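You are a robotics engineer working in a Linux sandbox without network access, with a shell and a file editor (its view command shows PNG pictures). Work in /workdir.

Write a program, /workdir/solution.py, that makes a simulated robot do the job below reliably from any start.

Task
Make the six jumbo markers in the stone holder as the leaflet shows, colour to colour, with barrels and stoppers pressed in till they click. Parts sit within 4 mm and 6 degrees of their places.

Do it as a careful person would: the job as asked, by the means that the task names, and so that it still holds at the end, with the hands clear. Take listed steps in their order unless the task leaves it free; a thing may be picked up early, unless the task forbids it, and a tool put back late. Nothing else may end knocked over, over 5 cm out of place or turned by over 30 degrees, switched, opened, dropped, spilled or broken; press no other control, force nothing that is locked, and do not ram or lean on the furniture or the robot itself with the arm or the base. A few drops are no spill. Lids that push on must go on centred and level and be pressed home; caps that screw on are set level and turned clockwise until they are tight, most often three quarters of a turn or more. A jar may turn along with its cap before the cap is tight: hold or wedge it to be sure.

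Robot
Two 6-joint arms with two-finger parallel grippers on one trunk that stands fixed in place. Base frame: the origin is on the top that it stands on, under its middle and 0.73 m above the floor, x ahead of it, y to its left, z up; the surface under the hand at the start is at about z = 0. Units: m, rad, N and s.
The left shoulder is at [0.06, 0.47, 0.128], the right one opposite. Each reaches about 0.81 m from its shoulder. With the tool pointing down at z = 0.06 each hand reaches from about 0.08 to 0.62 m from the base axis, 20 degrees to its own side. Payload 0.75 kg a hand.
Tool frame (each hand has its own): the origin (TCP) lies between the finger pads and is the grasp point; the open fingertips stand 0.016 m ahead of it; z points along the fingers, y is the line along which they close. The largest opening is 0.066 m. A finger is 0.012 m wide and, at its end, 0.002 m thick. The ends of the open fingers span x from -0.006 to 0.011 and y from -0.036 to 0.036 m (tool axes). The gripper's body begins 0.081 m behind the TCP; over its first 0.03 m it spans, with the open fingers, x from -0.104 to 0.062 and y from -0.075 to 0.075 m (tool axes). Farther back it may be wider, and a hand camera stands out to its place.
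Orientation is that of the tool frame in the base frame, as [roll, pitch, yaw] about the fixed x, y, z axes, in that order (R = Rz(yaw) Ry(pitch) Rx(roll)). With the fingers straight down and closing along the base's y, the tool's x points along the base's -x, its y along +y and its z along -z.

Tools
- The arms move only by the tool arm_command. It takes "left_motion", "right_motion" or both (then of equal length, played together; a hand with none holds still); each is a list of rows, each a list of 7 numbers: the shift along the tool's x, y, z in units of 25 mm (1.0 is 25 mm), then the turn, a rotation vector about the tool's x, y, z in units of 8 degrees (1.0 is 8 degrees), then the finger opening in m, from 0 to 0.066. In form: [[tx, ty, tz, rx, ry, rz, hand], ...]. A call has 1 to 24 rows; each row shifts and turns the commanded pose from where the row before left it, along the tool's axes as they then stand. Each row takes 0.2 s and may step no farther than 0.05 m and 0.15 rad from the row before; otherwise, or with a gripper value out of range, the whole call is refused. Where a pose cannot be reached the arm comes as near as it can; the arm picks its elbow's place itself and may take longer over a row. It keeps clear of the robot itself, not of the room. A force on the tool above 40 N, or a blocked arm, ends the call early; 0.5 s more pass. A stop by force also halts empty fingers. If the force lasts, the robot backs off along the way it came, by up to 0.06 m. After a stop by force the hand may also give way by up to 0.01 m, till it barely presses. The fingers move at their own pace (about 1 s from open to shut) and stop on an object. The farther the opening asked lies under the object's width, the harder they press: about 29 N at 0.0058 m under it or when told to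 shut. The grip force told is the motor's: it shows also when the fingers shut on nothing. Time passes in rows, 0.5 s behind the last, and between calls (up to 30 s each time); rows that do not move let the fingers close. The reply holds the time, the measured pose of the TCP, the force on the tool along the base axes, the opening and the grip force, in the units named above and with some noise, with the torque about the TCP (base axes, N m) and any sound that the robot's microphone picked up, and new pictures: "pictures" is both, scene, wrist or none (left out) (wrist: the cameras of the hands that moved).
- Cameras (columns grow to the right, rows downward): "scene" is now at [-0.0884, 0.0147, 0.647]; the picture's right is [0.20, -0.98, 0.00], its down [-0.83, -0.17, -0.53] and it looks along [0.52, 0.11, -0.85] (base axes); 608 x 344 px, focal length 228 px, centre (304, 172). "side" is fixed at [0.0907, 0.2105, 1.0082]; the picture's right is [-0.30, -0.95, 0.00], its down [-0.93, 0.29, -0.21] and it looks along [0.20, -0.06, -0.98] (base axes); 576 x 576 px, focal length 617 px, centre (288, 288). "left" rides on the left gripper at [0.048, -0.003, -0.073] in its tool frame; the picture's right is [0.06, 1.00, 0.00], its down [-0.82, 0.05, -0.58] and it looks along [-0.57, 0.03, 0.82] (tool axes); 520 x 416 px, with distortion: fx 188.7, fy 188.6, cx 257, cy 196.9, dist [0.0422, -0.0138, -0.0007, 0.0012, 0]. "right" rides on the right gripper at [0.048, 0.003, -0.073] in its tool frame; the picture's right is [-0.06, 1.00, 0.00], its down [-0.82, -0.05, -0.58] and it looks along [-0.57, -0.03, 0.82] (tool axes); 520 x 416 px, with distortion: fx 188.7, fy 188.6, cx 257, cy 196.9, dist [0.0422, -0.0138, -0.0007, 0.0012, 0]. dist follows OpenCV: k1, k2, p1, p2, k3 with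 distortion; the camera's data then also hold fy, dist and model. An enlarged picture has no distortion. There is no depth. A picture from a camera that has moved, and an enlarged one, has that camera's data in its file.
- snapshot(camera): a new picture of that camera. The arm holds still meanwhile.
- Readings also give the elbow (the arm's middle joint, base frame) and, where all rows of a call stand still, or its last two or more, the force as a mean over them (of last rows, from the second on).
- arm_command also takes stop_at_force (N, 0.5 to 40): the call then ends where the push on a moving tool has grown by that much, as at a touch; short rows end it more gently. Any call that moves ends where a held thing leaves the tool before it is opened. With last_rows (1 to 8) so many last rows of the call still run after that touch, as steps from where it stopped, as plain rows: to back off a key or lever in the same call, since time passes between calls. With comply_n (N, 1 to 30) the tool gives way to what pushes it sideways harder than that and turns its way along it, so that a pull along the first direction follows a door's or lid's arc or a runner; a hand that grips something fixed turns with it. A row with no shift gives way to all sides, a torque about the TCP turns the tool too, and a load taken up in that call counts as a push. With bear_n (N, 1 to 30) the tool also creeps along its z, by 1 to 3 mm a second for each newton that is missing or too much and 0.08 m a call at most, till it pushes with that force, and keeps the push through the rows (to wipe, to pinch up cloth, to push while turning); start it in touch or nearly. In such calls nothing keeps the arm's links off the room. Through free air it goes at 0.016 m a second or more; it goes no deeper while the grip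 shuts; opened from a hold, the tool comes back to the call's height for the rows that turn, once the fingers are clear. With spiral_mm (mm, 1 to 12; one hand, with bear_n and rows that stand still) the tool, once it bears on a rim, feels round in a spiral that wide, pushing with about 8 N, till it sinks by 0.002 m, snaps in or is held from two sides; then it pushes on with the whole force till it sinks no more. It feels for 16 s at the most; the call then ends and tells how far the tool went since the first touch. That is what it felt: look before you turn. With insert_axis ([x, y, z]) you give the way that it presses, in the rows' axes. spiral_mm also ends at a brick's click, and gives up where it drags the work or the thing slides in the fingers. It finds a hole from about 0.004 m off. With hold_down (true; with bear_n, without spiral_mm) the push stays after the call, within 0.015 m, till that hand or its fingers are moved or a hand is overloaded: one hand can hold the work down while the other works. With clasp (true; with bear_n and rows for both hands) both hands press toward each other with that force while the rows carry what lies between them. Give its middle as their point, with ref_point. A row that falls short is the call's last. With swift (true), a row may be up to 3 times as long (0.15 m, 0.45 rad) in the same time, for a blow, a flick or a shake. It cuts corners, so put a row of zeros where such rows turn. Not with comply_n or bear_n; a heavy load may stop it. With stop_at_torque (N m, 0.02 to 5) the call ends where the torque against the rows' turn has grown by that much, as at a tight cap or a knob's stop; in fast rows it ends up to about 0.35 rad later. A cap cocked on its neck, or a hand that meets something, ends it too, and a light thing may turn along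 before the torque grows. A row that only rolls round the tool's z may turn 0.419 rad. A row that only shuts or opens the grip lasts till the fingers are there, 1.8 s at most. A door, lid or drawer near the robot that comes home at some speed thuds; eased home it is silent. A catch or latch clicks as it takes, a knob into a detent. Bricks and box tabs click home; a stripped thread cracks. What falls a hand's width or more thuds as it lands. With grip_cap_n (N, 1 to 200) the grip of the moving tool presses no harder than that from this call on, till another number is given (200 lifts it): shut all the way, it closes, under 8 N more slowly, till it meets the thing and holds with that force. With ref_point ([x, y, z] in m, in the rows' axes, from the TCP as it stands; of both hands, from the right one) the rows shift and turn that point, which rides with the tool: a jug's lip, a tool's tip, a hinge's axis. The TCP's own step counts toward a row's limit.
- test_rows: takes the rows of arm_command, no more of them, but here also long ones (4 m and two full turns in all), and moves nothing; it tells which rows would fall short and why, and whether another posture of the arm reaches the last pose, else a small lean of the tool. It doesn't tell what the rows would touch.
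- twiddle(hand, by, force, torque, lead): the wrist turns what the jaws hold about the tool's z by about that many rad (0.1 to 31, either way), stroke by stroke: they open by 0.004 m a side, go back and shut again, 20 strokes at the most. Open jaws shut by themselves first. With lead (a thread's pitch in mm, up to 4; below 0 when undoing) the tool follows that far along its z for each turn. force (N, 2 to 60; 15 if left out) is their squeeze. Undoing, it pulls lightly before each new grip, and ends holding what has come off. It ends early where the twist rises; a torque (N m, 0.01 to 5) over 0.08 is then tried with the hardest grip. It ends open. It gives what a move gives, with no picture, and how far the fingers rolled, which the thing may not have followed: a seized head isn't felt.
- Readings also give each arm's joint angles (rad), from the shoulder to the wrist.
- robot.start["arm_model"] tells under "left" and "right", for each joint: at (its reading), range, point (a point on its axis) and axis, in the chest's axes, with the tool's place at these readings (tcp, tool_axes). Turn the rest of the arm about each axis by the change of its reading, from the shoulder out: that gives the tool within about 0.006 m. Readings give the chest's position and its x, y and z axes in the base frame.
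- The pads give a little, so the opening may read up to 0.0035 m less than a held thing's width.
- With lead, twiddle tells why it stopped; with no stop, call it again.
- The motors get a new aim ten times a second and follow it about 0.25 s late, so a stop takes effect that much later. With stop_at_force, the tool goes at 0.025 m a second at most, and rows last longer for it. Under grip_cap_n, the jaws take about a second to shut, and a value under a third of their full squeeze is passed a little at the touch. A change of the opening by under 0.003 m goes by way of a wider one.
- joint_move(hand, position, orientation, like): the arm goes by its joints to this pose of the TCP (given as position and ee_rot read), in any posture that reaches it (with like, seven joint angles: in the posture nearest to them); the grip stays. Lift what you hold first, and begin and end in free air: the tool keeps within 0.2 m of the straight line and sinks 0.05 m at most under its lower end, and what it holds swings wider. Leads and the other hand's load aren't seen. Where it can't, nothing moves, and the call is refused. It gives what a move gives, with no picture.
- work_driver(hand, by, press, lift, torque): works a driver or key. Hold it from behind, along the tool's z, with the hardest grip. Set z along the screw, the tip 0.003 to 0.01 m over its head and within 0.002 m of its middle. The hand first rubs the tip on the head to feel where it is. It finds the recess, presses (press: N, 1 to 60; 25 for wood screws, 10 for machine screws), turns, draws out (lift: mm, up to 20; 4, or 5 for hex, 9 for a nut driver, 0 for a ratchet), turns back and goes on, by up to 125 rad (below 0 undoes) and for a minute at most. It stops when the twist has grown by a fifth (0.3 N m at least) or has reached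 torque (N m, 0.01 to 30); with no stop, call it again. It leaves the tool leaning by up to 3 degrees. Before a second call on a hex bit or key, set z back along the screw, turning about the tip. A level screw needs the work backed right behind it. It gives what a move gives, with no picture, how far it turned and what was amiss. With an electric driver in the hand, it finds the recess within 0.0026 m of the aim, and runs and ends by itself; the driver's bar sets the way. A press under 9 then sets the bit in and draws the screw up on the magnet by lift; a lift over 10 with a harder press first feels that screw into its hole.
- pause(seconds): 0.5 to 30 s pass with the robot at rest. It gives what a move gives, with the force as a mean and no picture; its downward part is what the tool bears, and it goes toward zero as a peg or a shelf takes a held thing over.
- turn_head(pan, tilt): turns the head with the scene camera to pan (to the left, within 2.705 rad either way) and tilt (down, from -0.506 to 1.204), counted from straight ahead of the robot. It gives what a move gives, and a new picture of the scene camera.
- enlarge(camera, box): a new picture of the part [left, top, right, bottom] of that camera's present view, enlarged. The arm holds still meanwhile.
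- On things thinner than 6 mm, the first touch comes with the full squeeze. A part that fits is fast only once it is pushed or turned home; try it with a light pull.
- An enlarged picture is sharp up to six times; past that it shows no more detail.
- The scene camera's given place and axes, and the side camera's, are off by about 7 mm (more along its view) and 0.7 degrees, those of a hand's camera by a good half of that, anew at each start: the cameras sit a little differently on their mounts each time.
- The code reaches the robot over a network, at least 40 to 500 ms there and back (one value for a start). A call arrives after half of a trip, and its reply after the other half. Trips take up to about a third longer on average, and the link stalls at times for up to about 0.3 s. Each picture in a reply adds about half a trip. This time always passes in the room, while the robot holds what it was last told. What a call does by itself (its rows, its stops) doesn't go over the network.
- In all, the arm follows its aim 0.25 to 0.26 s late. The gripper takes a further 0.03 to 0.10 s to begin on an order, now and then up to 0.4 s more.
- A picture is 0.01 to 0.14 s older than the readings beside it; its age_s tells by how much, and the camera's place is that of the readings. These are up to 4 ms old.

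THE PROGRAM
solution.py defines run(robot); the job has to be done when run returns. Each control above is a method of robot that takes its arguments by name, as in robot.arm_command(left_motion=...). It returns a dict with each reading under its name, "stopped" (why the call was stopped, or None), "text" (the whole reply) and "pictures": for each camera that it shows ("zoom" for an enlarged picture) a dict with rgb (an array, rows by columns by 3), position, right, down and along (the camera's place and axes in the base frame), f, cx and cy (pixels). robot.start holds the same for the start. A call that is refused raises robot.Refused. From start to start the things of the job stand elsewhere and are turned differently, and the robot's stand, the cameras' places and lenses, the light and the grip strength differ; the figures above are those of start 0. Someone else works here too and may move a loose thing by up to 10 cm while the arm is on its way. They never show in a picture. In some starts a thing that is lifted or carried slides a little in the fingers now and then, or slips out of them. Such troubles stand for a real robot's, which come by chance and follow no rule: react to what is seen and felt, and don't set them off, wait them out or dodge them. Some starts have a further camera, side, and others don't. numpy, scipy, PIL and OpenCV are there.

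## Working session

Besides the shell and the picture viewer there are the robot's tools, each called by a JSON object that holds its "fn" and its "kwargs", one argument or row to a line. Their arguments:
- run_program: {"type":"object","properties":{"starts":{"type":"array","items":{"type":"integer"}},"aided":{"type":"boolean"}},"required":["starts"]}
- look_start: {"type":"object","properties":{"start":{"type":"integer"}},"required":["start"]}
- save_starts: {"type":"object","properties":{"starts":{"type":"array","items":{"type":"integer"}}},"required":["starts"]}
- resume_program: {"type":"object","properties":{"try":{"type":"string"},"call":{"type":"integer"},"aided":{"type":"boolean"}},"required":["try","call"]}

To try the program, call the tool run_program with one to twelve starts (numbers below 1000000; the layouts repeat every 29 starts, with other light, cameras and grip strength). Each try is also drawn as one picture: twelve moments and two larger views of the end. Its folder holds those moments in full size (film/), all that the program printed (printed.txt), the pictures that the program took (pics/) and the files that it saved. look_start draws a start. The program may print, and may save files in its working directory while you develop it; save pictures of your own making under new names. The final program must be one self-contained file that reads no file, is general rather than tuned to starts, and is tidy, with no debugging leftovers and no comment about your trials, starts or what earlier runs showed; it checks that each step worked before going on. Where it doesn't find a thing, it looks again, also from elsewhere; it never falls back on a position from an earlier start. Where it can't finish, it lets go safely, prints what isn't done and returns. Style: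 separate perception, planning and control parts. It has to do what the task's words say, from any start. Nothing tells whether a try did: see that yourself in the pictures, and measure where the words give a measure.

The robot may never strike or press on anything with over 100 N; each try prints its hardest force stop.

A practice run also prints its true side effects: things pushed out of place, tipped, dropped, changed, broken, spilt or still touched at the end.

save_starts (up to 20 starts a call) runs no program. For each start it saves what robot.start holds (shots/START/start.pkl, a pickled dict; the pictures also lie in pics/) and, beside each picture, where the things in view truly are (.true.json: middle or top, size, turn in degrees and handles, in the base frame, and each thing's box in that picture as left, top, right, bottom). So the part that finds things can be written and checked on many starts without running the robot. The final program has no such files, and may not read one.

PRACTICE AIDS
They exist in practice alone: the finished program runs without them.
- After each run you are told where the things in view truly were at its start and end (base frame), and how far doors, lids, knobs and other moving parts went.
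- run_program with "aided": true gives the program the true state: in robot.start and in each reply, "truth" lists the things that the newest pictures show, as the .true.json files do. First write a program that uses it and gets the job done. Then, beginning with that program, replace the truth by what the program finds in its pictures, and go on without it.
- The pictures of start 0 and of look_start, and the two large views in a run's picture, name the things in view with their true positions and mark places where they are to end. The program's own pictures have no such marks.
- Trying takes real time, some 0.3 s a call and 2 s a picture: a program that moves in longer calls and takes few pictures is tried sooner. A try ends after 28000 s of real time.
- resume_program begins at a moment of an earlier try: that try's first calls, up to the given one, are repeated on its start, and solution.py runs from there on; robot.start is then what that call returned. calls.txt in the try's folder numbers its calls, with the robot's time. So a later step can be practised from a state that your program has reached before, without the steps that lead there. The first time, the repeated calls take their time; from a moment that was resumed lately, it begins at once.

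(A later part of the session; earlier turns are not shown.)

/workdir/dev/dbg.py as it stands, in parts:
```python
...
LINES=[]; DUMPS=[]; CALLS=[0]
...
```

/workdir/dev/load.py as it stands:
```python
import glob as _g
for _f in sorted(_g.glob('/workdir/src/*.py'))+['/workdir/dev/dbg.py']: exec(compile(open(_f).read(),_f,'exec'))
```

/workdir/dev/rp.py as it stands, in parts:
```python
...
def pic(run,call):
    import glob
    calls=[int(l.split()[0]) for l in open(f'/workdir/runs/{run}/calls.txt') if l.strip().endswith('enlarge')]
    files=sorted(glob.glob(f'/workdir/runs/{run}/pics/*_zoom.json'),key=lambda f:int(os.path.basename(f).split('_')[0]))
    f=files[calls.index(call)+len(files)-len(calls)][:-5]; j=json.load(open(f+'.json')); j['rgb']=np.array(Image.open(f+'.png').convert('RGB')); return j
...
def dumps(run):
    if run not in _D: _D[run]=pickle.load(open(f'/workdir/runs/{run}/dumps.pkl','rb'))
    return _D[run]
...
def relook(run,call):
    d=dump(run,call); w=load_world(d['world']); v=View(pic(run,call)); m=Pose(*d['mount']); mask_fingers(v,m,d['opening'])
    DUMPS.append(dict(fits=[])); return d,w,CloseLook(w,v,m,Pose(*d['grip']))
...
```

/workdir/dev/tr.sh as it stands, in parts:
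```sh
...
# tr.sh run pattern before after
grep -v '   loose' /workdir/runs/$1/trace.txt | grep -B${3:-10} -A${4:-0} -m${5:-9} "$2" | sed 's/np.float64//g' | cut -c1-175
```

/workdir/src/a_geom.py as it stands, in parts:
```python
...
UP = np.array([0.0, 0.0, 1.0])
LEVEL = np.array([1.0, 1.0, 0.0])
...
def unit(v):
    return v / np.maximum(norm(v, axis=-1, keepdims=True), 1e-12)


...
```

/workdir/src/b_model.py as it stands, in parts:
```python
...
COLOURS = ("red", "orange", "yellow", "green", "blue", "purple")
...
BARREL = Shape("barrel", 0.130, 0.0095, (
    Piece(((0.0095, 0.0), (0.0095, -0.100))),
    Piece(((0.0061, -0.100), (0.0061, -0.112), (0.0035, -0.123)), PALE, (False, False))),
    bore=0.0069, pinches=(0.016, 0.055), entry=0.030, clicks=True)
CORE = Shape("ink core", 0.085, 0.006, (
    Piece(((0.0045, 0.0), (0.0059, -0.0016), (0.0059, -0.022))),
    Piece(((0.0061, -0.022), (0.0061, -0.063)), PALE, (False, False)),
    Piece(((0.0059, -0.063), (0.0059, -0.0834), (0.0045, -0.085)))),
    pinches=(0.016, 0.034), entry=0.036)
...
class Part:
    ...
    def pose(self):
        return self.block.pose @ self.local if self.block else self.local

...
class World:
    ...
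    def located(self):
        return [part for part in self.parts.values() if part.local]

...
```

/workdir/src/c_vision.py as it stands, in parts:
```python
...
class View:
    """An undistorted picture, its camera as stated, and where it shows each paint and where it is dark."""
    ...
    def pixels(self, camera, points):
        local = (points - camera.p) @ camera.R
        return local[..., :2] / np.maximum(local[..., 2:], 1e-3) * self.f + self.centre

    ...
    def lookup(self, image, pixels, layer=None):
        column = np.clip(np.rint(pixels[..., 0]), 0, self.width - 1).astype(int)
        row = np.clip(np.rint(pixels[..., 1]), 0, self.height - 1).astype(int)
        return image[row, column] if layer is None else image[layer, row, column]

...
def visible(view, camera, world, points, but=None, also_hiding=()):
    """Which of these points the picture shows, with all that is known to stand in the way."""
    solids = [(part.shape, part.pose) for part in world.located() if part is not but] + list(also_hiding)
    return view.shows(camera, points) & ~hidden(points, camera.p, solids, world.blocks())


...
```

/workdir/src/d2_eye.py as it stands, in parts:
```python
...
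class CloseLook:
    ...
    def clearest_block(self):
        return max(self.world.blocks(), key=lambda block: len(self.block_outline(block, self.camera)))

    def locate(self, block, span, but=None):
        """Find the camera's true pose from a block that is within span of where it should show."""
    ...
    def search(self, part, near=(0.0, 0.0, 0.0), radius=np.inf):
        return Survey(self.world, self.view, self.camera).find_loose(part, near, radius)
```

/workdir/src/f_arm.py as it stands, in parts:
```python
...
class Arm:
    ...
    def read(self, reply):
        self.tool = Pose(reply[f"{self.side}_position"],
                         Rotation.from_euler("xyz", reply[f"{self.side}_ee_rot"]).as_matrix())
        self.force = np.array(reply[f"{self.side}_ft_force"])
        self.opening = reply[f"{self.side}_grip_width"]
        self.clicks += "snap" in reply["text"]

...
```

View /tmp/see.png

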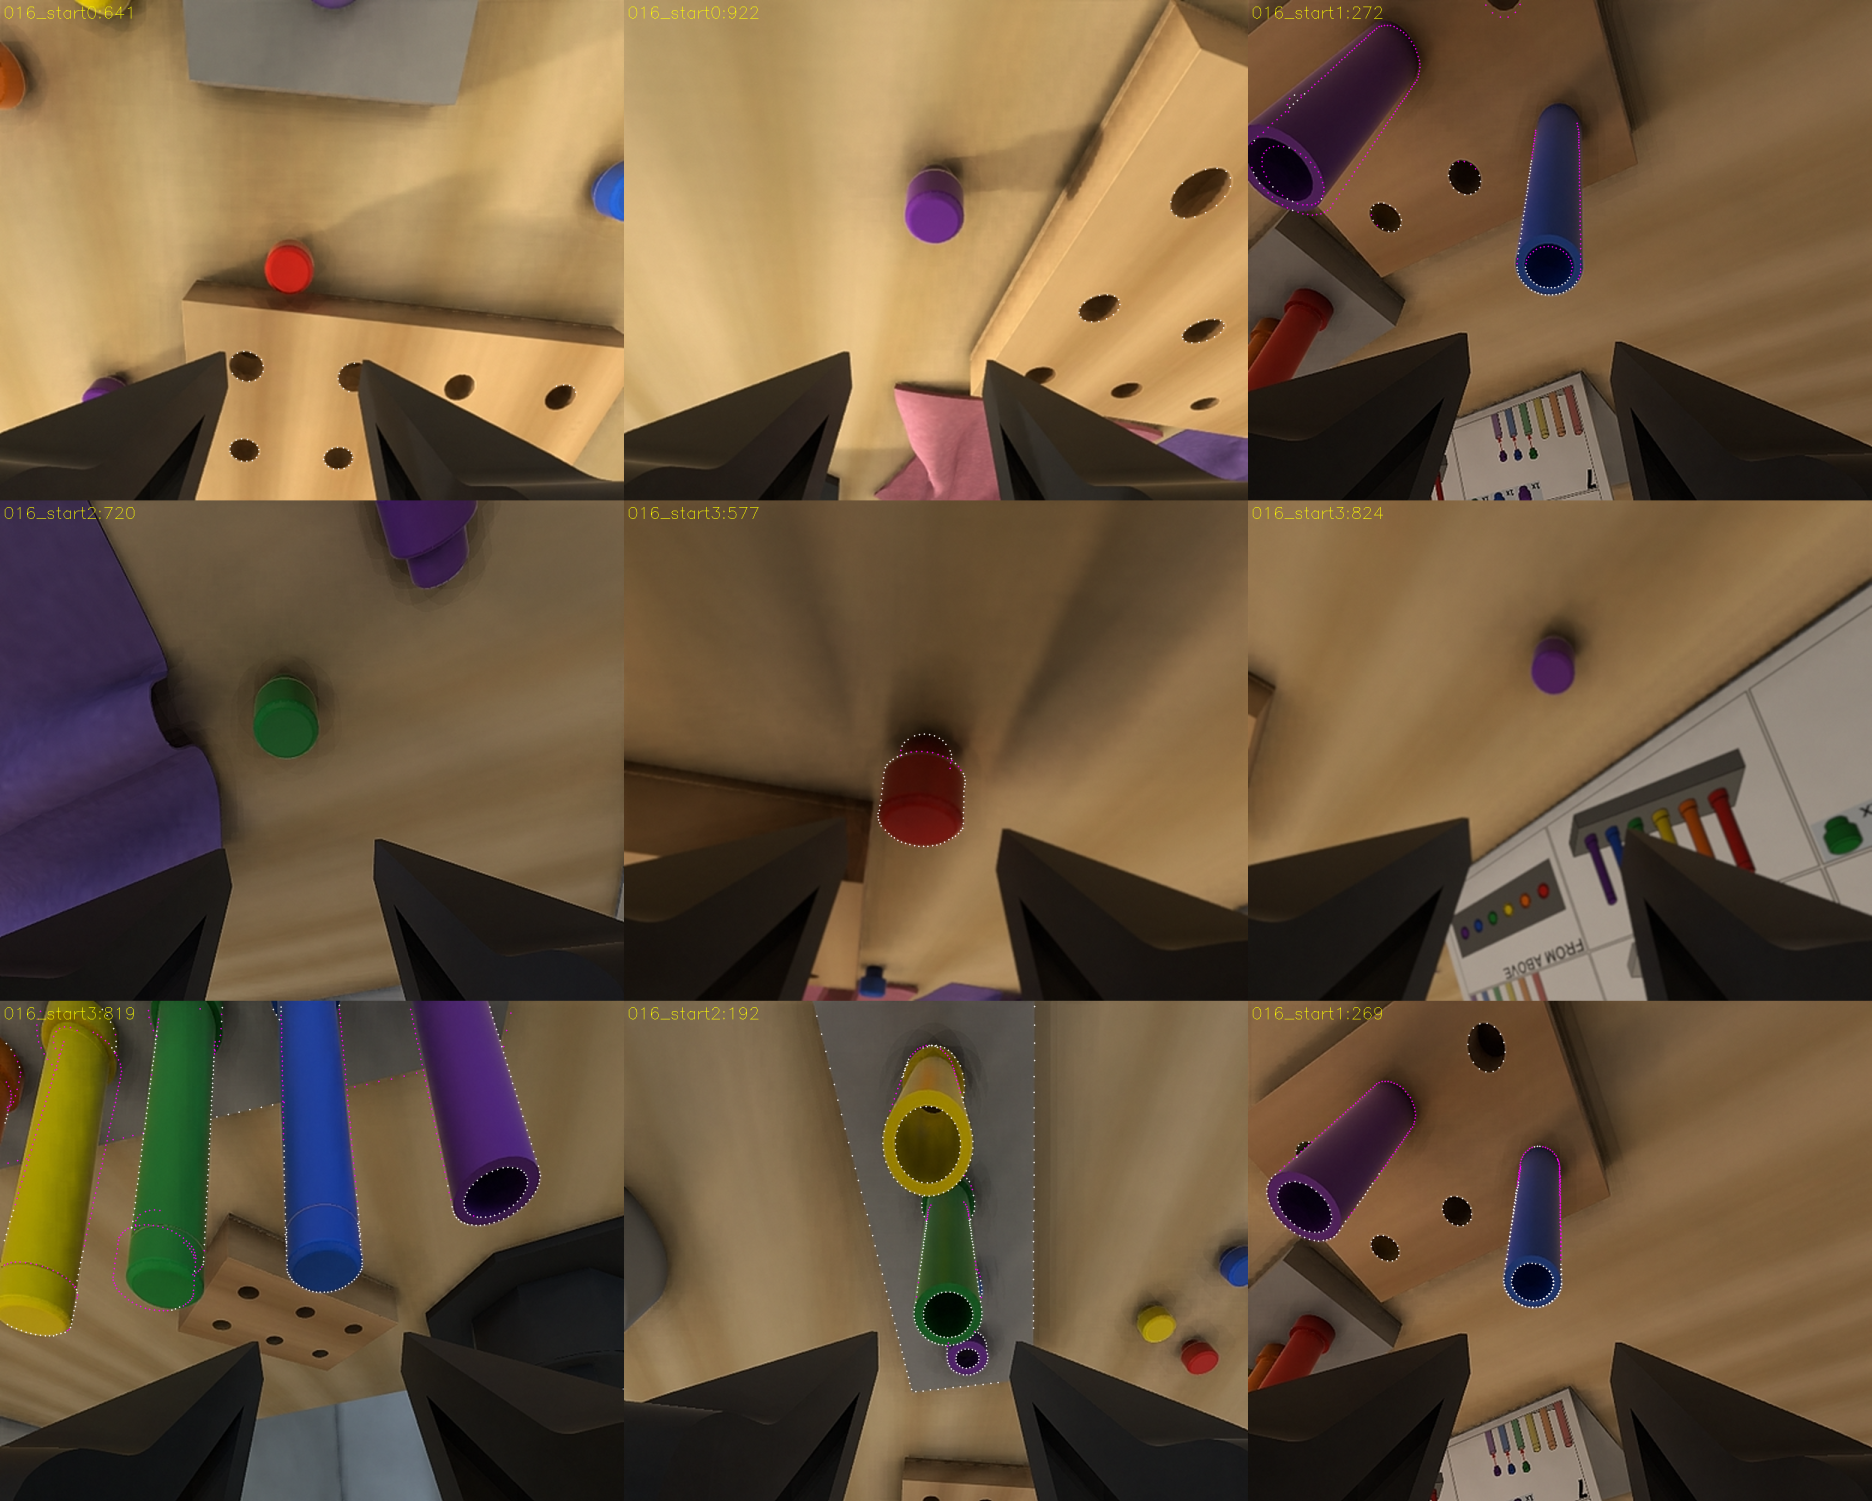

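```bash
cd /workdir; export OMP_NUM_THREADS=1 OPENBLAS_NUM_THREADS=1; cat > /tmp/a.py <<'EOF'
exec(open('/workdir/dev/rp.py').read())
v=View(pic('016_start1',272)); hue,sat,val=cv2.split(cv2.cvtColor(v.smooth,cv2.COLOR_RGB2HSV))
for name,r,c0,c1 in (('blue',130,226,282),('purple',80,40,130)):
    print(name); print(hue[r,c0:c1:3].round()); print((sat[r,c0:c1:3]*100).round()); print((val[r,c0:c1:3]*100).round())
for run,call,n in (('016_start0',641,'red stopper'),('016_start0',922,'purple stopper'),('016_start2',720,'green stopper'),('016_start3',824,'purple stopper')):
    LINES.clear(); d,w,L=relook(run,call); L.locate(L.clearest_block(),0.04); p=w.named[n]; L.search(p,p.pose.p,0.13); print(p.pose.p*1000); print('\n'.join(LINES))
# paint statistics over all looks
st={c:[] for c in range(6)}
for s in range(4):
    run=f'016_start{s}'; acc={c:[] for c in range(6)}
    for d in dumps(run)[::3]:
        if d['kind']!='look': continue
        _,w,L=relook(run,d['call']); v=L.view; hue,sat,val=cv2.split(cv2.cvtColor(v.smooth,cv2.COLOR_RGB2HSV))
        if d['span']>0.02: continue
        for p in w.located():
            P=p.pose(-np.linspace(0.002,min(0.02,p.shape.length-0.009),5)[:,None]*UP); P=P+unit((L.camera.p-P)*LEVEL)*p.shape.radius*1.02
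            ok=visible(v,L.camera,w,P,p)
            if p.shape in(BARREL,CORE) and ok.all() and not d['held']:
                u=v.pixels(L.camera,P); acc[p.colour].append([np.median((v.lookup(hue,u)+60)%360-60),np.median(v.lookup(sat,u)),np.median(v.lookup(val,u))])
    print(run)
    for c in range(6):
        if acc[c]: print('  ',COLOURS[c],len(acc[c]),*[np.percentile(np.array(acc[c])[:,i],[10,50,90]) for i in range(3)])
EOF
python3 /tmp/a.py | sed 's/np.float64//g'
```

```text
blue
[ 28.  27.  27.  23. 257. 242. 237. 237. 235. 235. 235. 236. 237. 238. 242. 252. 276.   2.  27.]
[60. 59. 58. 48. 35. 44. 49. 51. 51. 51. 48. 46. 43. 41. 35. 30. 22. 23. 57.]
[39. 39. 39. 37. 39. 38. 36. 33. 31. 29. 26. 25. 25. 25. 23. 23. 23. 29. 33.]
purple
[329. 327. 322. 320. 318. 317. 317. 314. 313. 313. 312. 310. 310. 310. 306. 308. 307. 306. 305. 306. 307. 309. 312. 313. 316. 319. 326. 339. 355.  18.]
[39. 41. 43. 45. 45. 46. 47. 48. 49. 50. 53. 52. 52. 55. 54. 55. 54. 55. 54. 55. 53. 53. 53. 49. 48. 46. 45. 43. 40. 50.]
[28. 26. 25. 23. 23. 22. 21. 20. 20. 20. 19. 18. 18. 18. 17. 18. 17. 17. 17. 17. 17. 17. 18. 18. 19. 20. 21. 24. 28. 37.]
[282.24 -48.56  21.  ]
    locate core rack 59 1.0 [ 3.86 -1.65 -2.82] [-0.82  0.33 -0.4 ]
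   loose red stopper [283.5 -51.   21. ] [0. 0. 1.] 19 0.45 1.0
   loose red stopper [283.5 -53.   -0. ] [-0. -0. -1.] 23 0.44 1.0
   loose red stopper [278.71 -58.9    9.5 ] [-0.5  -0.87  0.  ] 22 0.39 1.0
   loose red stopper [278.56 -57.6    9.5 ] [-0.71 -0.71  0.  ] 16 0.29 1.0
   loose red stopper [276.33 -55.98   9.5 ] [-0.87 -0.5   0.  ] 18 0.32 1.0
  found red stopper 0.57 [(0.57), (0.39), (0.32), (0.32), (0.29)]
[ 193.41 -119.54   21.  ]
    locate core rack 48 1.0 [ 1.83 -3.08 -0.8 ] [-1.55 -0.23 -1.13]
   loose purple stopper [ 195.5 -119.5   21. ] [0. 0. 1.] 24 0.36 1.0
   loose purple stopper [ 197.5 -123.5   -0. ] [-0. -0. -1.] 14 0.24 1.0
   loose purple stopper [ 195.5 -109.     9.5] [0. 1. 0.] 32 0.44 1.0
   loose purple stopper [ 194.78 -122.43    9.5 ] [-0.26 -0.97  0.  ] 32 0.47 1.0
   loose purple stopper [ 195.5 -122.     9.5] [-0. -1.  0.] 34 0.52 1.0
  found purple stopper 0.52 [(0.52), (0.48), (0.47), (0.44), (0.12)]
[ 480.67 -305.92   21.  ]
    locate holder 0 0.0 [0. 0. 0.] [0. 0. 0.]
   loose green stopper [ 481.  -308.5   21. ] [0. 0. 1.] 31 0.44 1.03
   loose green stopper [ 485.  -310.5   -0. ] [-0. -0. -1.] 23 0.37 1.0
   loose green stopper [ 490.56 -314.02    9.5 ] [ 0.87 -0.5   0.  ] 38 0.53 1.0
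   loose green stopper [ 492.94 -312.77    9.5 ] [ 0.97 -0.26  0.  ] 28 0.42 1.0
   loose green stopper [ 488.67 -314.51    9.5 ] [ 0.71 -0.71  0.  ] 32 0.46 1.0
  found green stopper 0.56 [(0.56), (0.53), (0.46), (0.42), (0.25)]
[432.32  -3.7   21.  ]
    locate holder 0 0.0 [0. 0. 0.] [0. 0. 0.]
   loose purple stopper [433.5  -4.   21. ] [0. 0. 1.] 18 0.41 1.0
   loose purple stopper [433.5  -4.   -0. ] [-0. -0. -1.] 17 0.42 1.0
   loose purple stopper [429.98   2.63   9.5 ] [-0.5   0.87  0.  ] 23 0.48 1.0
   loose purple stopper [427.15  -2.84   9.5 ] [-0.97  0.26  0.  ] 19 0.38 1.0
   loose purple stopper [440.   -4.    9.5] [1. 0. 0.] 17 0.37 1.0
  found purple stopper 0.53 [(0.53), (0.48), (0.38), (0.37), (0.3)]
016_start0
   red 4 [3.3  4.23 9.36] [0.72 0.86 0.88] [0.47 0.59 0.82]
   orange 6 [22.53 24.13 26.9 ] [0.74 0.85 0.89] [0.51 0.59 0.81]
   yellow 8 [44.69 48.22 52.03] [0.91 0.98 1.  ] [0.45 0.54 0.82]
   green 7 [106.16 123.87 128.69] [0.6  0.68 0.71] [0.28 0.33 0.5 ]
   blue 9 [219.17 223.98 228.61] [0.57 0.72 0.76] [0.29 0.42 0.6 ]
   purple 8 [282.74 286.21 288.86] [0.41 0.57 0.67] [0.27 0.48 0.54]
016_start1
   red 1 [4.65 4.65 4.65] [0.9 0.9 0.9] [0.38 0.38 0.38]
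   orange 3 [22.08 23.4  24.04] [0.77 0.91 0.93] [0.41 0.54 0.59]
   yellow 2 [41.24 42.13 43.02] [0.9  0.93 0.97] [0.37 0.38 0.4 ]
   green 1 [95.4 95.4 95.4] [0.63 0.63 0.63] [0.19 0.19 0.19]
   blue 2 [226.31 227.1  227.9 ] [0.61 0.67 0.73] [0.27 0.3  0.33]
   purple 2 [-55.72 -53.71 -51.71] [0.42 0.48 0.54] [0.18 0.25 0.32]
016_start2
   red 4 [1.65 3.34 5.45] [0.83 0.85 0.88] [0.3  0.41 0.5 ]
   orange 5 [24.05 27.1  28.57] [0.8  0.92 0.95] [0.42 0.56 0.59]
   yellow 4 [46.6  51.34 54.75] [0.89 0.97 0.99] [0.31 0.47 0.54]
   green 6 [113.46 131.62 136.59] [0.56 0.71 0.78] [0.19 0.29 0.38]
   blue 9 [223.44 224.52 227.68] [0.67 0.83 0.86] [0.31 0.47 0.57]
   purple 9 [267.48 270.24 284.35] [0.44 0.67 0.73] [0.24 0.38 0.45]
016_start3
   red 4 [1.24 4.49 6.68] [0.8  0.85 0.87] [0.25 0.36 0.53]
   orange 3 [22.96 26.42 26.74] [0.91 0.92 0.95] [0.36 0.41 0.53]
   yellow 7 [41.18 46.88 51.98] [0.92 0.98 0.98] [0.3  0.34 0.46]
   green 5 [103.71 127.28 130.26] [0.57 0.66 0.74] [0.16 0.31 0.36]
   blue 6 [221.57 224.   227.23] [0.71 0.77 0.8 ] [0.27 0.34 0.48]
   purple 7 [141.37 274.85 289.45] [0.55 0.65 0.7 ] [0.16 0.19 0.36]
```

```bash
cd /workdir; export OMP_NUM_THREADS=1 OPENBLAS_NUM_THREADS=1; cat > /tmp/a.py <<'EOF'
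exec(open('/workdir/dev/rp.py').read())
def wood(rgb):
    x=rgb[::4,::4].astype(np.float32)/255; h,s,v=cv2.split(cv2.cvtColor(x,cv2.COLOR_RGB2HSV)); m=(h>10)&(h<55)&(s>0.25)&(s<0.8)&(v>0.15)&(v<0.97)
    c=x[m]; return np.median(c[:,0]/c[:,1]),np.median(c[:,2]/c[:,1]),m.mean()
import glob
A=[]
for s in range(40):
    row=[]
    for c in('left','right','scene'):
        row+=wood(np.array(Image.open(glob.glob(f'/workdir/shots/{s}/pics/*_{c}.png')[0]).convert('RGB')))[:2]
    A.append(row)
A=np.array(A); print(np.percentile(A,[0,10,50,90,100],axis=0)); print(A[:4])
for s in range(4):
    run=f'016_start{s}'
    for side in('left','right'):
        W=np.array([wood(pic(run,d['call'])['rgb']) for d in dumps(run)[::2] if d['kind']=='look' and d['side']==side])
        if len(W): print(run,side,np.percentile(W,[0,10,50,90,100],axis=0).T.ravel())
EOF
python3 /tmp/a.py
```

```text
[[1.16 0.64 1.17 0.61 1.14 0.64]
 [1.21 0.65 1.23 0.65 1.19 0.66]
 [1.28 0.67 1.27 0.67 1.26 0.69]
 [1.32 0.7  1.32 0.71 1.31 0.72]
 [1.37 0.71 1.38 0.74 1.35 0.72]]
[[1.22 0.65 1.31 0.65 1.26 0.67]
 [1.33 0.65 1.28 0.68 1.3  0.68]
 [1.21 0.7  1.23 0.7  1.19 0.72]
 [1.29 0.64 1.25 0.65 1.33 0.64]]
016_start0 left [1.18 1.19 1.2  1.23 1.27 0.63 0.65 0.67 0.67 0.68 0.45 0.6  0.69 0.85 0.92]
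016_start0 right [1.25 1.26 1.31 1.35 1.35 0.65 0.65 0.66 0.69 0.69 0.53 0.54 0.7  0.78 0.83]
016_start1 left [1.31 1.31 1.31 1.32 1.33 0.64 0.65 0.66 0.66 0.67 0.56 0.58 0.64 0.73 0.74]
016_start2 left [1.18 1.19 1.2  1.21 1.22 0.69 0.7  0.71 0.72 0.72 0.56 0.57 0.62 0.72 0.78]
016_start2 right [1.19 1.19 1.2  1.25 1.3  0.68 0.69 0.72 0.73 0.73 0.14 0.49 0.57 0.73 0.81]
016_start3 left [1.26 1.27 1.27 1.3  1.37 0.62 0.64 0.65 0.66 0.66 0.38 0.47 0.57 0.73 0.82]
016_start3 right [1.22 1.22 1.23 1.26 1.3  0.63 0.64 0.67 0.67 0.67 0.3  0.44 0.52 0.71 0.78]
```

```bash
cd /workdir; sed -n '400,560p' runs/016_start1/trace.txt | grep -v "held moved" | cut -c1-150
```

```text
  LOOK #168 left span 0.04
    held kept green barrel 74 0.56 [-1.92  0.05 -5.06] 8.5 [ 17.3    0.59 123.51]
    locate holder 269 0.81 [-1.65 -2.35  1.05] [-0.3  -0.22  1.42]
  offset left [5.05 1.15 0.77] [-1.74  0.85 -1.69]
      [l #169 t=214.5 n=2 p=[289.6  74.  315.4] e=[-0.79 -0.62 -3.49] a=0.4 f=[-2.2  2.3 -3.6] w=17.1]  
      [l #170 t=216.1 n=4 p=[312.2  35.2 196.2] e=[-1.72  0.39 -8.22] a=1.2 f=[  6.6 -10.1   1.7] w=17.1]  
  LOOK #171 left span 0.012
    held kept green barrel 100 0.76 [-3.19 -0.   -3.11] 5.8 [  9.95  -1.46 126.22]
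    locate holder 215 0.69 [ 0.5   0.13 -0.55] [-0.04 -0.01 -0.28]
  offset left [5.36 1.12 0.26] [-1.71  0.81 -1.41]
      [l #172 t=218.1 n=1 p=[314.1  34.7 184.9] e=[-1.17 -0.08 -8.52] a=1.3 f=[ 5.8 -9.1  1.5] w=17.1]  
      [l #173 t=219.2 n=1 p=[314.5  34.3 181.8] e=[-0.8  -0.   -6.98] a=1.0 f=[ 4.6 -8.1  2.7] w=17.1]  
      [l #174 t=220.2 n=1 p=[314.7  34.2 179.2] e=[-0.36 -0.08 -6.64] a=1.0 f=[ 4.6 -8.3  1.1] w=17.1]  
      [l #175 t=221.2 n=1 p=[314.7  34.1 177.1] e=[ 0.   -0.27 -6.74] a=0.9 f=[ 4.8 -7.8  1.9] w=17.1]  
  lowered 0 [-0.79  0.38 -0.64]
  LOOK #176 left span 0.004
    held kept green barrel 103 0.79 [-3.19 -0.   -3.11] 5.8 [  9.95  -1.46 126.22]
    locate holder 228 0.8 [ 0.47 -0.19  0.26] [ 0.08  0.06 -0.41]
  offset left [5.45 0.85 0.42] [-1.66  0.91 -1.  ]
      [l #177 t=223.2 n=1 p=[314.2  34.7 172.8] e=[-0.13  0.09 -7.03] a=1.1 f=[ 5.3 -8.3  1.6] w=17.1]  
      [l #178 t=224.2 n=1 p=[314.2  34.5 172.3] e=[-0.1   0.12 -5.53] a=1.1 f=[ 4.8 -8.2  1.9] w=17.1]  
      [l #179 t=225.2 n=1 p=[314.2  33.8 169.5] e=[-0.08 -0.45 -6.33] a=0.8 f=[ 4.7 -7.3  1.4] w=17.0]  
  lowered 0 [-0.3   0.89  0.3 ]
  depth -1.2 push -0.6 tip [ 0.3  -0.89  1.2 ] top [-0.01 -0.35  1.2 ]
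      [l #180 t=226.2 n=1 p=[313.7  34.4 166.6] e=[-0.43 -0.29 -6.23] a=1.0 f=[ 6.5 -8.6  2.7] w=17.0]  
  depth 1.7 push 0.7 tip [-0.33 -0.06 -1.7 ] top [-0.51  0.24 -1.7 ]
      [l #181 t=227.2 n=1 p=[313.5  34.8 166.6] e=[-0.8   0.09 -3.23] a=0.6 f=[ 6.1 -8.4  4.6] w=17.0]  
  depth 1.7 push 2.6 tip [-0.16 -0.33 -1.69] top [-0.72  0.66 -1.7 ]
      [l #182 t=228.2 n=1 p=[314.1  34.2 166.5] e=[-0.31 -0.62 -0.33] a=0.3 f=[ 4.9 -7.1  4.9] w=17.0]  
  depth 1.8 push 2.9 tip [ 0.92 -1.55 -1.78] top [-0.13  0.07 -1.8 ]
      [l #183 t=229.3 n=1 p=[314.1  34.3 166.5] e=[ 0.09 -1.21  2.67] a=0.2 f=[ 4.3 -6.5  7.7] w=17.0]  
  depth 1.8 push 5.7 tip [ 1.41 -2.34 -1.76] top [-0.14  0.18 -1.8 ]
      [l #184 t=230.3 n=1 p=[313.7  34.9 166.5] e=[ 0.32 -1.65  5.67] a=0.6 f=[ 4.4 -6.6  8.6] w=17.0]  
  depth 1.8 push 6.6 tip [ 1.55 -2.46 -1.74] top [-0.55  0.8  -1.8 ]
      [l #185 t=231.3 n=1 p=[313.5  35.4 166.5] e=[-0.2  0.5  2. ] a=0.5 f=[-2.6  3.  -0.1] w=17.0]  
      [l #186 t=232.3 n=1 p=[312.2  36.9 167.2] e=[-1.5  2.  -1.3] a=0.2 f=[-2.8  6.  -2.9] w=16.9]  
      [l #187 t=233.3 n=1 p=[312.1  37.  170.7] e=[-1.6  2.1 -1.8] a=0.3 f=[-3.2  3.7 -2.6] w=16.9]  
      [l #188 t=234.9 n=4 p=[312.3  36.7 225.7] e=[-1.4  1.8  3.2] a=0.4 f=[-4.3  7.8 -4.1] w=16.9]  
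REPLAN put
PUT green barrel left 1.7 final
      [l #189 t=236.6 n=4 p=[300.3  58.  308.7] e=[ 2.33 -2.87 -9.07] a=1.2 f=[ 1.5 -1.3 -1.6] w=16.9]  
      [l #190 t=237.8 n=2 p=[294.8  63.7 312.2] e=[-0.3  -2.65 -5.5 ] a=0.7 f=[ 0.8 -2.3 -2.6] w=16.9]  
  LOOK #191 left span 0.04
    held kept green barrel 95 0.74 [-3.37  0.11 -2.87] 4.59 [  7.02  -1.37 126.7 ]
    locate holder 222 0.74 [-1.78  0.07  1.15] [-0.    0.12  0.84]
  offset left [4.19 1.2  1.53] [-1.63  0.96 -1.85]
      [l #192 t=239.9 n=1 p=[295.7  65.1 308.9] e=[-0.06 -1.26 -3.28] a=0.5 f=[ 5.2 -9.1  5.7] w=16.9]  
      [l #193 t=241.7 n=4 p=[314.   33.5 194.1] e=[-1.23 -0.49 -8.31] a=0.9 f=[  5.3 -10.    1.8] w=16.9]  
  LOOK #194 left span 0.012
    held kept green barrel 109 0.83 [-3.09  0.04 -3.46] 6.58 [ 11.8   -1.62 125.68]
    locate holder 205 0.75 [ 1.75 -0.45 -0.78] [ 0.22 -0.11 -0.96]
  offset left [5.35 0.72 0.61] [-1.75  1.12 -0.88]
      [l #195 t=243.7 n=1 p=[312.9  34.6 183.7] e=[-2.21 -0.97 -8.43] a=1.1 f=[ 4.5 -9.2  2.1] w=16.9]  
      [l #196 t=244.8 n=1 p=[314.3  34.  183. ] e=[-1.93 -0.67 -4.77] a=0.6 f=[ 3.8 -6.8  2. ] w=16.9]  
      [l #197 t=245.8 n=1 p=[314.6  34.3 179.1] e=[-1.33 -0.7  -4.7 ] a=0.6 f=[ 3.9 -6.8  2. ] w=16.9]  
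      [l #198 t=246.8 n=1 p=[314.7  34.4 176.9] e=[-0.79 -0.78 -4.9 ] a=0.6 f=[ 5.6 -8.2  2. ] w=16.9]  
  lowered 0 [-0.99  0.26 -1.12]
  LOOK #199 left span 0.004
    held kept green barrel 108 0.82 [-3.09  0.04 -3.46] 6.58 [ 11.8   -1.62 125.68]
    locate holder 216 0.84 [-0.34 -0.28 -0.02] [0.11 0.08 0.11]
  offset left [5.   0.61 0.48] [-1.73  1.25 -0.99]
      [l #200 t=248.8 n=1 p=[314.3  34.9 172.8] e=[-0.96 -0.34 -4.89] a=0.7 f=[ 4.3 -7.2  2. ] w=16.9]  
      [l #201 t=249.8 n=1 p=[314.4  34.7 172.6] e=[-0.87 -0.24 -3.09] a=0.6 f=[ 4.7 -6.4  1.9] w=16.9]  
      [l #202 t=250.8 n=1 p=[314.6  34.4 171.2] e=[-0.59 -0.45 -2.49] a=0.5 f=[ 3.8 -6.3  2.2] w=16.9]  
      [l #203 t=251.9 n=1 p=[314.4  34.7 168.1] e=[-0.59 -0.28 -3.59] a=0.5 f=[ 3.7 -7.7  2. ] w=16.9]  
  lowered 0 [-0.21 -0.06  1.32]
  depth -0.2 push 0.0 tip [0.21 0.06 0.18] top [-0.31  0.46  0.18]
      [l #204 t=252.9 n=1 p=[314.4  34.7 165.5] e=[-0.48 -0.25 -3.19] a=0.4 f=[ 4.3 -7.2  2.8] w=16.9]  
  depth 2.4 push 0.8 tip [ 0.31 -0.18 -2.42] top [-0.32  0.46 -2.43]
      [l #205 t=253.9 n=1 p=[314.2  34.3 162.2] e=[-0.58 -0.69 -1.49] a=0.3 f=[ 2.9 -5.9  1.9] w=16.9]  
  depth 5.7 push -0.1 tip [ 0.32 -0.77 -5.72] top [-0.52  0.06 -5.73]
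      [l #206 t=254.9 n=1 p=[314.2  34.4 157.6] e=[-0.56 -0.84 -1.09] a=0.3 f=[ 4.5 -7.3  5.4] w=16.9]  
  depth 10.3 push 3.4 tip [  0.42  -0.9  -10.32] top [ -0.52   0.17 -10.33]
      [l #207 t=255.9 n=1 p=[314.5  33.8 157.4] e=[-0.33 -1.56  3.71] a=0.7 f=[ 4.6 -5.5  8.3] w=17.0]  
  depth 10.5 push 6.3 tip [  1.41  -2.87 -10.49] top [ -0.24  -0.4  -10.53]
      [l #208 t=256.9 n=1 p=[314.6  33.7 157.4] e=[-0.04 -2.34  8.71] a=1.3 f=[ 3.  -4.3 11.6] w=17.0]  
  depth 10.5 push 9.6 tip [  2.26  -4.18 -10.45] top [ -0.15  -0.48 -10.53]
      [l #209 t=257.9 n=1 p=[314.5  34.  157.4] e=[ 0.25 -2.99 13.71] a=2.0 f=[ 2.2 -4.9 14.1] w=17.0]  
  depth 10.5 push 12.1 tip [  2.98  -5.2  -10.39] top [ -0.27  -0.15 -10.53]
      [l #210 t=258.9 n=1 p=[314.2  34.6 157.4] e=[ 0.44 -3.43 18.71] a=2.5 f=[ 2.7 -5.4 16.6] w=17.0]  
  depth 10.5 push 14.6 tip [  3.28  -5.72 -10.33] top [ -0.58   0.47 -10.53]
      [l #211 t=259.9 n=1 p=[314.   34.8 157.4] e=[ 0.68 -4.18 23.71] a=3.1 f=[ 2.3 -2.8 19.1] w=16.9]  
  depth 10.5 push 17.1 tip [  3.78  -6.61 -10.25] top [ -0.79   0.69 -10.54]
      [l #212 t=261.0 n=1 p=[314.3  34.1 157.2] e=[ 1.46 -5.93 28.51] a=3.9 f=[ 2.3 -5.2 23.6] w=16.9]  
  depth 10.7 push 21.6 tip [  4.92  -8.76 -10.33] top [ -0.51   0.02 -10.74]
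      [l #213 t=262.0 n=1 p=[314.2  33.7 157. ] e=[ 2.11 -7.94 33.31] a=4.7 f=[ 2.3 -5.3 26.9] w=16.9]  
  depth 10.9 push 24.9 tip [  5.77 -10.82 -10.36] top [ -0.63  -0.34 -10.94]
      [l #214 t=263.0 n=1 p=[313.1  35.2 157.5] e=[-1.1  1.5  2.5] a=0.9 f=[-3.1  5.4 -2.5] w=16.9]  
      [l #215 t=264.0 n=1 p=[313.2  35.2 160.3] e=[-1.   1.5  1.3] a=0.6 f=[-2.4  5.9 -2.8] w=16.6]  
      [l #216 t=265.0 n=1 p=[312.9  35.3 164. ] e=[-1.3  1.6  1. ] a=0.4 f=[-4.1  7.3 -2.4] w=16.6]  
      [l #217 t=266.6 n=4 p=[312.3  36.4 213.2] e=[-1.9  2.7  0.2] a=0.4 f=[-4.3  6.7 -3.3] w=16.6]  
REPLAN put
PUT green barrel left 2.1 final
      [l #218 t=268.3 n=4 p=[300.6  56.6 306.4] e=[  1.61  -1.9  -10.81] a=1.2 f=[ 1.8 -1.5 -1.5] w=16.6]  
      [l #219 t=271.3 n=11 p=[296.   74.1 312.4] e=[-1.83 -1.55 -4.76] a=0.5 f=[-0.3 -2.  -1.7] w=16.6]  
  LOOK #220 left span 0.04
    held kept green barrel 86 0.68 [-4.26  0.16 -2.28] 4.43 [  5.79   1.38 127.33]
    locate holder 318 0.89 [-0.77 -1.46  1.41] [1.05 0.71 0.59]
  offset left [3.88 0.22 1.21] [-0.82  2.04 -1.7 ]
      [l #221 t=274.4 n=4 p=[250.6 138.5 413.7] e=[ 0.32 -0.24 -2.97] a=0.4 f=[ 2.4 -4.5  1.8] w=16.6]  
      [l #222 t=275.4 n=1 p=[247.2 137.8 414.5] e=[-0.54  0.26 -2.3 ] a=0.5 f=[ 5.1 -7.7  8.3] w=16.6]  
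      [l #223 t=277.6 n=7 p=[315.5  35.3 199.8] e=[-0.44 -0.72 -3.51] a=0.9 f=[ 6.6 -9.   2.8] w=16.6]  
  LOOK #224 left span 0.012
    held kept green barrel 94 0.72 [-4.31  0.17 -2.25] 5.08 [  7.19   1.05 127.23]
    locate holder 224 0.67 [ 1.45 -0.36 -1.47] [ 0.11 -0.04 -0.43]
  offset left [ 5.04  0.12 -0.35] [-0.79  2.17 -1.28]
      [l #225 t=279.9 n=1 p=[313.4  35.7 185.4] e=[-1.79 -1.52 -5.69] a=1.1 f=[  6.  -10.    1.2] w=16.6]  
      [l #226 t=280.9 n=1 p=[315.   36.4 181. ] e=[-1.61 -0.84 -5.96] a=1.0 f=[ 5.6 -9.5  3.1] w=16.6]  
      [l #227 t=282.0 n=1 p=[315.1  36.4 179. ] e=[-1.48 -0.65 -5.96] a=1.0 f=[ 5.9 -8.   3.1] w=16.6]  
  lowered 0 [-0.2  -0.51 -1.11]
  LOOK #228 left span 0.004
    held kept green barrel 85 0.65 [-4.31  0.17 -2.25] 5.08 [  7.19   1.06 127.23]
    locate holder 219 0.73 [0.28 0.18 0.61] [-0.03  0.   -0.18]
  offset left [5.17 0.32 0.29] [-0.78  2.14 -1.1 ]
      [l #229 t=284.4 n=1 p=[315.8  36.1 176.1] e=[-0.62 -0.63 -4.32] a=0.7 f=[ 4.2 -8.1  2.2] w=16.6]  
      [l #230 t=285.6 n=1 p=[315.   36.9 169.6] e=[-0.21 -0.11 -7.87] a=0.9 f=[ 6.  -9.2  2.2] w=16.6]  
  lowered 0 [-0.18 -1.01  1.15]
  depth -0.4 push -0.9 tip [0.18 1.01 0.35] top [0.32 0.94 0.35]
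      [l #231 t=286.6 n=1 p=[314.9  36.7 167.2] e=[-0.21  0.2  -7.27] a=0.8 f=[ 6.3 -8.4  1.7] w=16.6]  
  depth 2.0 push -1.4 tip [ 0.29  0.61 -2.04] top [ 0.22  0.74 -2.04]
      [l #232 t=287.6 n=1 p=[314.9  36.  166.2] e=[-0.07 -0.19 -3.27] a=0.5 f=[ 4.8 -6.6  5.6] w=16.6]  
  depth 3.0 push 2.5 tip [ 0.62 -0.73 -3.03] top [ 0.21  0.05 -3.04]
      [l #233 t=288.6 n=1 p=[314.5  37.2 166.3] e=[-0.2   0.71  1.83] a=0.3 f=[ 4.7 -7.2  7.7] w=16.6]  
  depth 2.9 push 4.6 tip [ 1.05 -0.73 -2.91] top [-0.19  1.26 -2.93]
      [l #234 t=289.6 n=1 p=[314.3  36.8 166.2] e=[0.02 0.12 6.73] a=0.7 f=[ 3.6 -5.7 10.7] w=16.6]  
  depth 3.0 push 7.6 tip [ 1.41 -1.98 -2.97] top [-0.4   0.87 -3.02]
      [l #235 t=290.7 n=1 p=[314.2  36.7 166.4] e=[-0.1 -0.1  2.2] a=0.7 f=[0.1 1.3 0.3] w=16.6]  
      [l #236 t=291.6 n=1 p=[312.7  38.8 167. ] e=[-1.6  2.  -1.2] a=0.2 f=[-1.9  4.4 -4.2] w=16.6]  
      [l #237 t=292.7 n=1 p=[312.6  38.8 170.5] e=[-1.7  2.  -1.7] a=0.2 f=[-2.8  3.8 -3.5] w=16.6]  
      [l #238 t=294.3 n=4 p=[312.   39.8 225.9] e=[-2.3  3.   3.7] a=0.6 f=[-5.6  8.1 -4.4] w=16.6]  
REPLAN put
PUT green barrel left 3.2 final
      [l #239 t=296.0 n=4 p=[293.4  68.9 312. ] e=[ 1.   -1.21 -6.78] a=0.8 f=[ 2.6 -5.6  1. ] w=16.6]  
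      [l #240 t=301.6 n=41 p=[282.8  79.4 311.9] e=[ 6.16 -8.58 -6.82] a=67.3 f=[-0.8  2.1 -4.5] w=16.6]  
      [l #241 t=306.0 n=41 p=[275.9  86.7 315.8] e=[-0.74 -1.28 -2.92] a=0.4 f=[ 1.5 -3.2  1.1] w=16.6]  
  LOOK #242 left span 0.04
    held kept green barrel 123 0.93 [-2.42  0.17 -5.38] 9.47 [ 18.96  -0.16 122.85]
    locate holder 232 0.73 [-3.8  -6.55 -1.24] [ 2.8  -2.68  0.92]
  offset left [ 3.86 -2.45  2.54] [-0.37 -1.73 -1.97]
      [l #243 t=308.9 n=3 p=[258.2 122.7 389.5] e=[-2.42 -2.67 -3.86] a=0.5 f=[ 1.  -3.1 -0.2] w=16.6]  
      [l #244 t=309.9 n=1 p=[269.9 130.7 390.7] e=[-1.51 -1.1  -2.5 ] a=0.3 f=[ 4.8 -8.9  8.2] w=16.6]  
      [l #245 t=312.1 n=7 p=[315.6  38.8 199.5] e=[-1.17  0.52  0.56] a=0.6 f=[ 3.4 -5.8  2.1] w=16.6]  
  LOOK #246 left span 0.012
    held kept green barrel 112 0.84 [-2.47  0.18 -5.32] 9.52 [ 19.04  -0.2  122.89]
    locate holder 256 0.71 [-0.27  2.06 -2.05] [-0.18 -0.32 -0.49]
  offset left [ 4.32 -0.89  0.54] [ 0.07 -1.77 -1.54]
      [l #247 t=314.5 n=1 p=[315.8  36.6 190. ] e=[-1.7   0.2   5.12] a=0.7 f=[ 1.  -2.   2.2] w=16.6]  
      [l #248 t=315.5 n=1 p=[314.9  37.  175.1] e=[-2.66 -0.62 -0.97] a=0.5 f=[ 3.1 -6.4  2.7] w=16.6]  
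  lowered 0 [ 1.89 -0.54 -1.11]
  LOOK #249 left span 0.004
```

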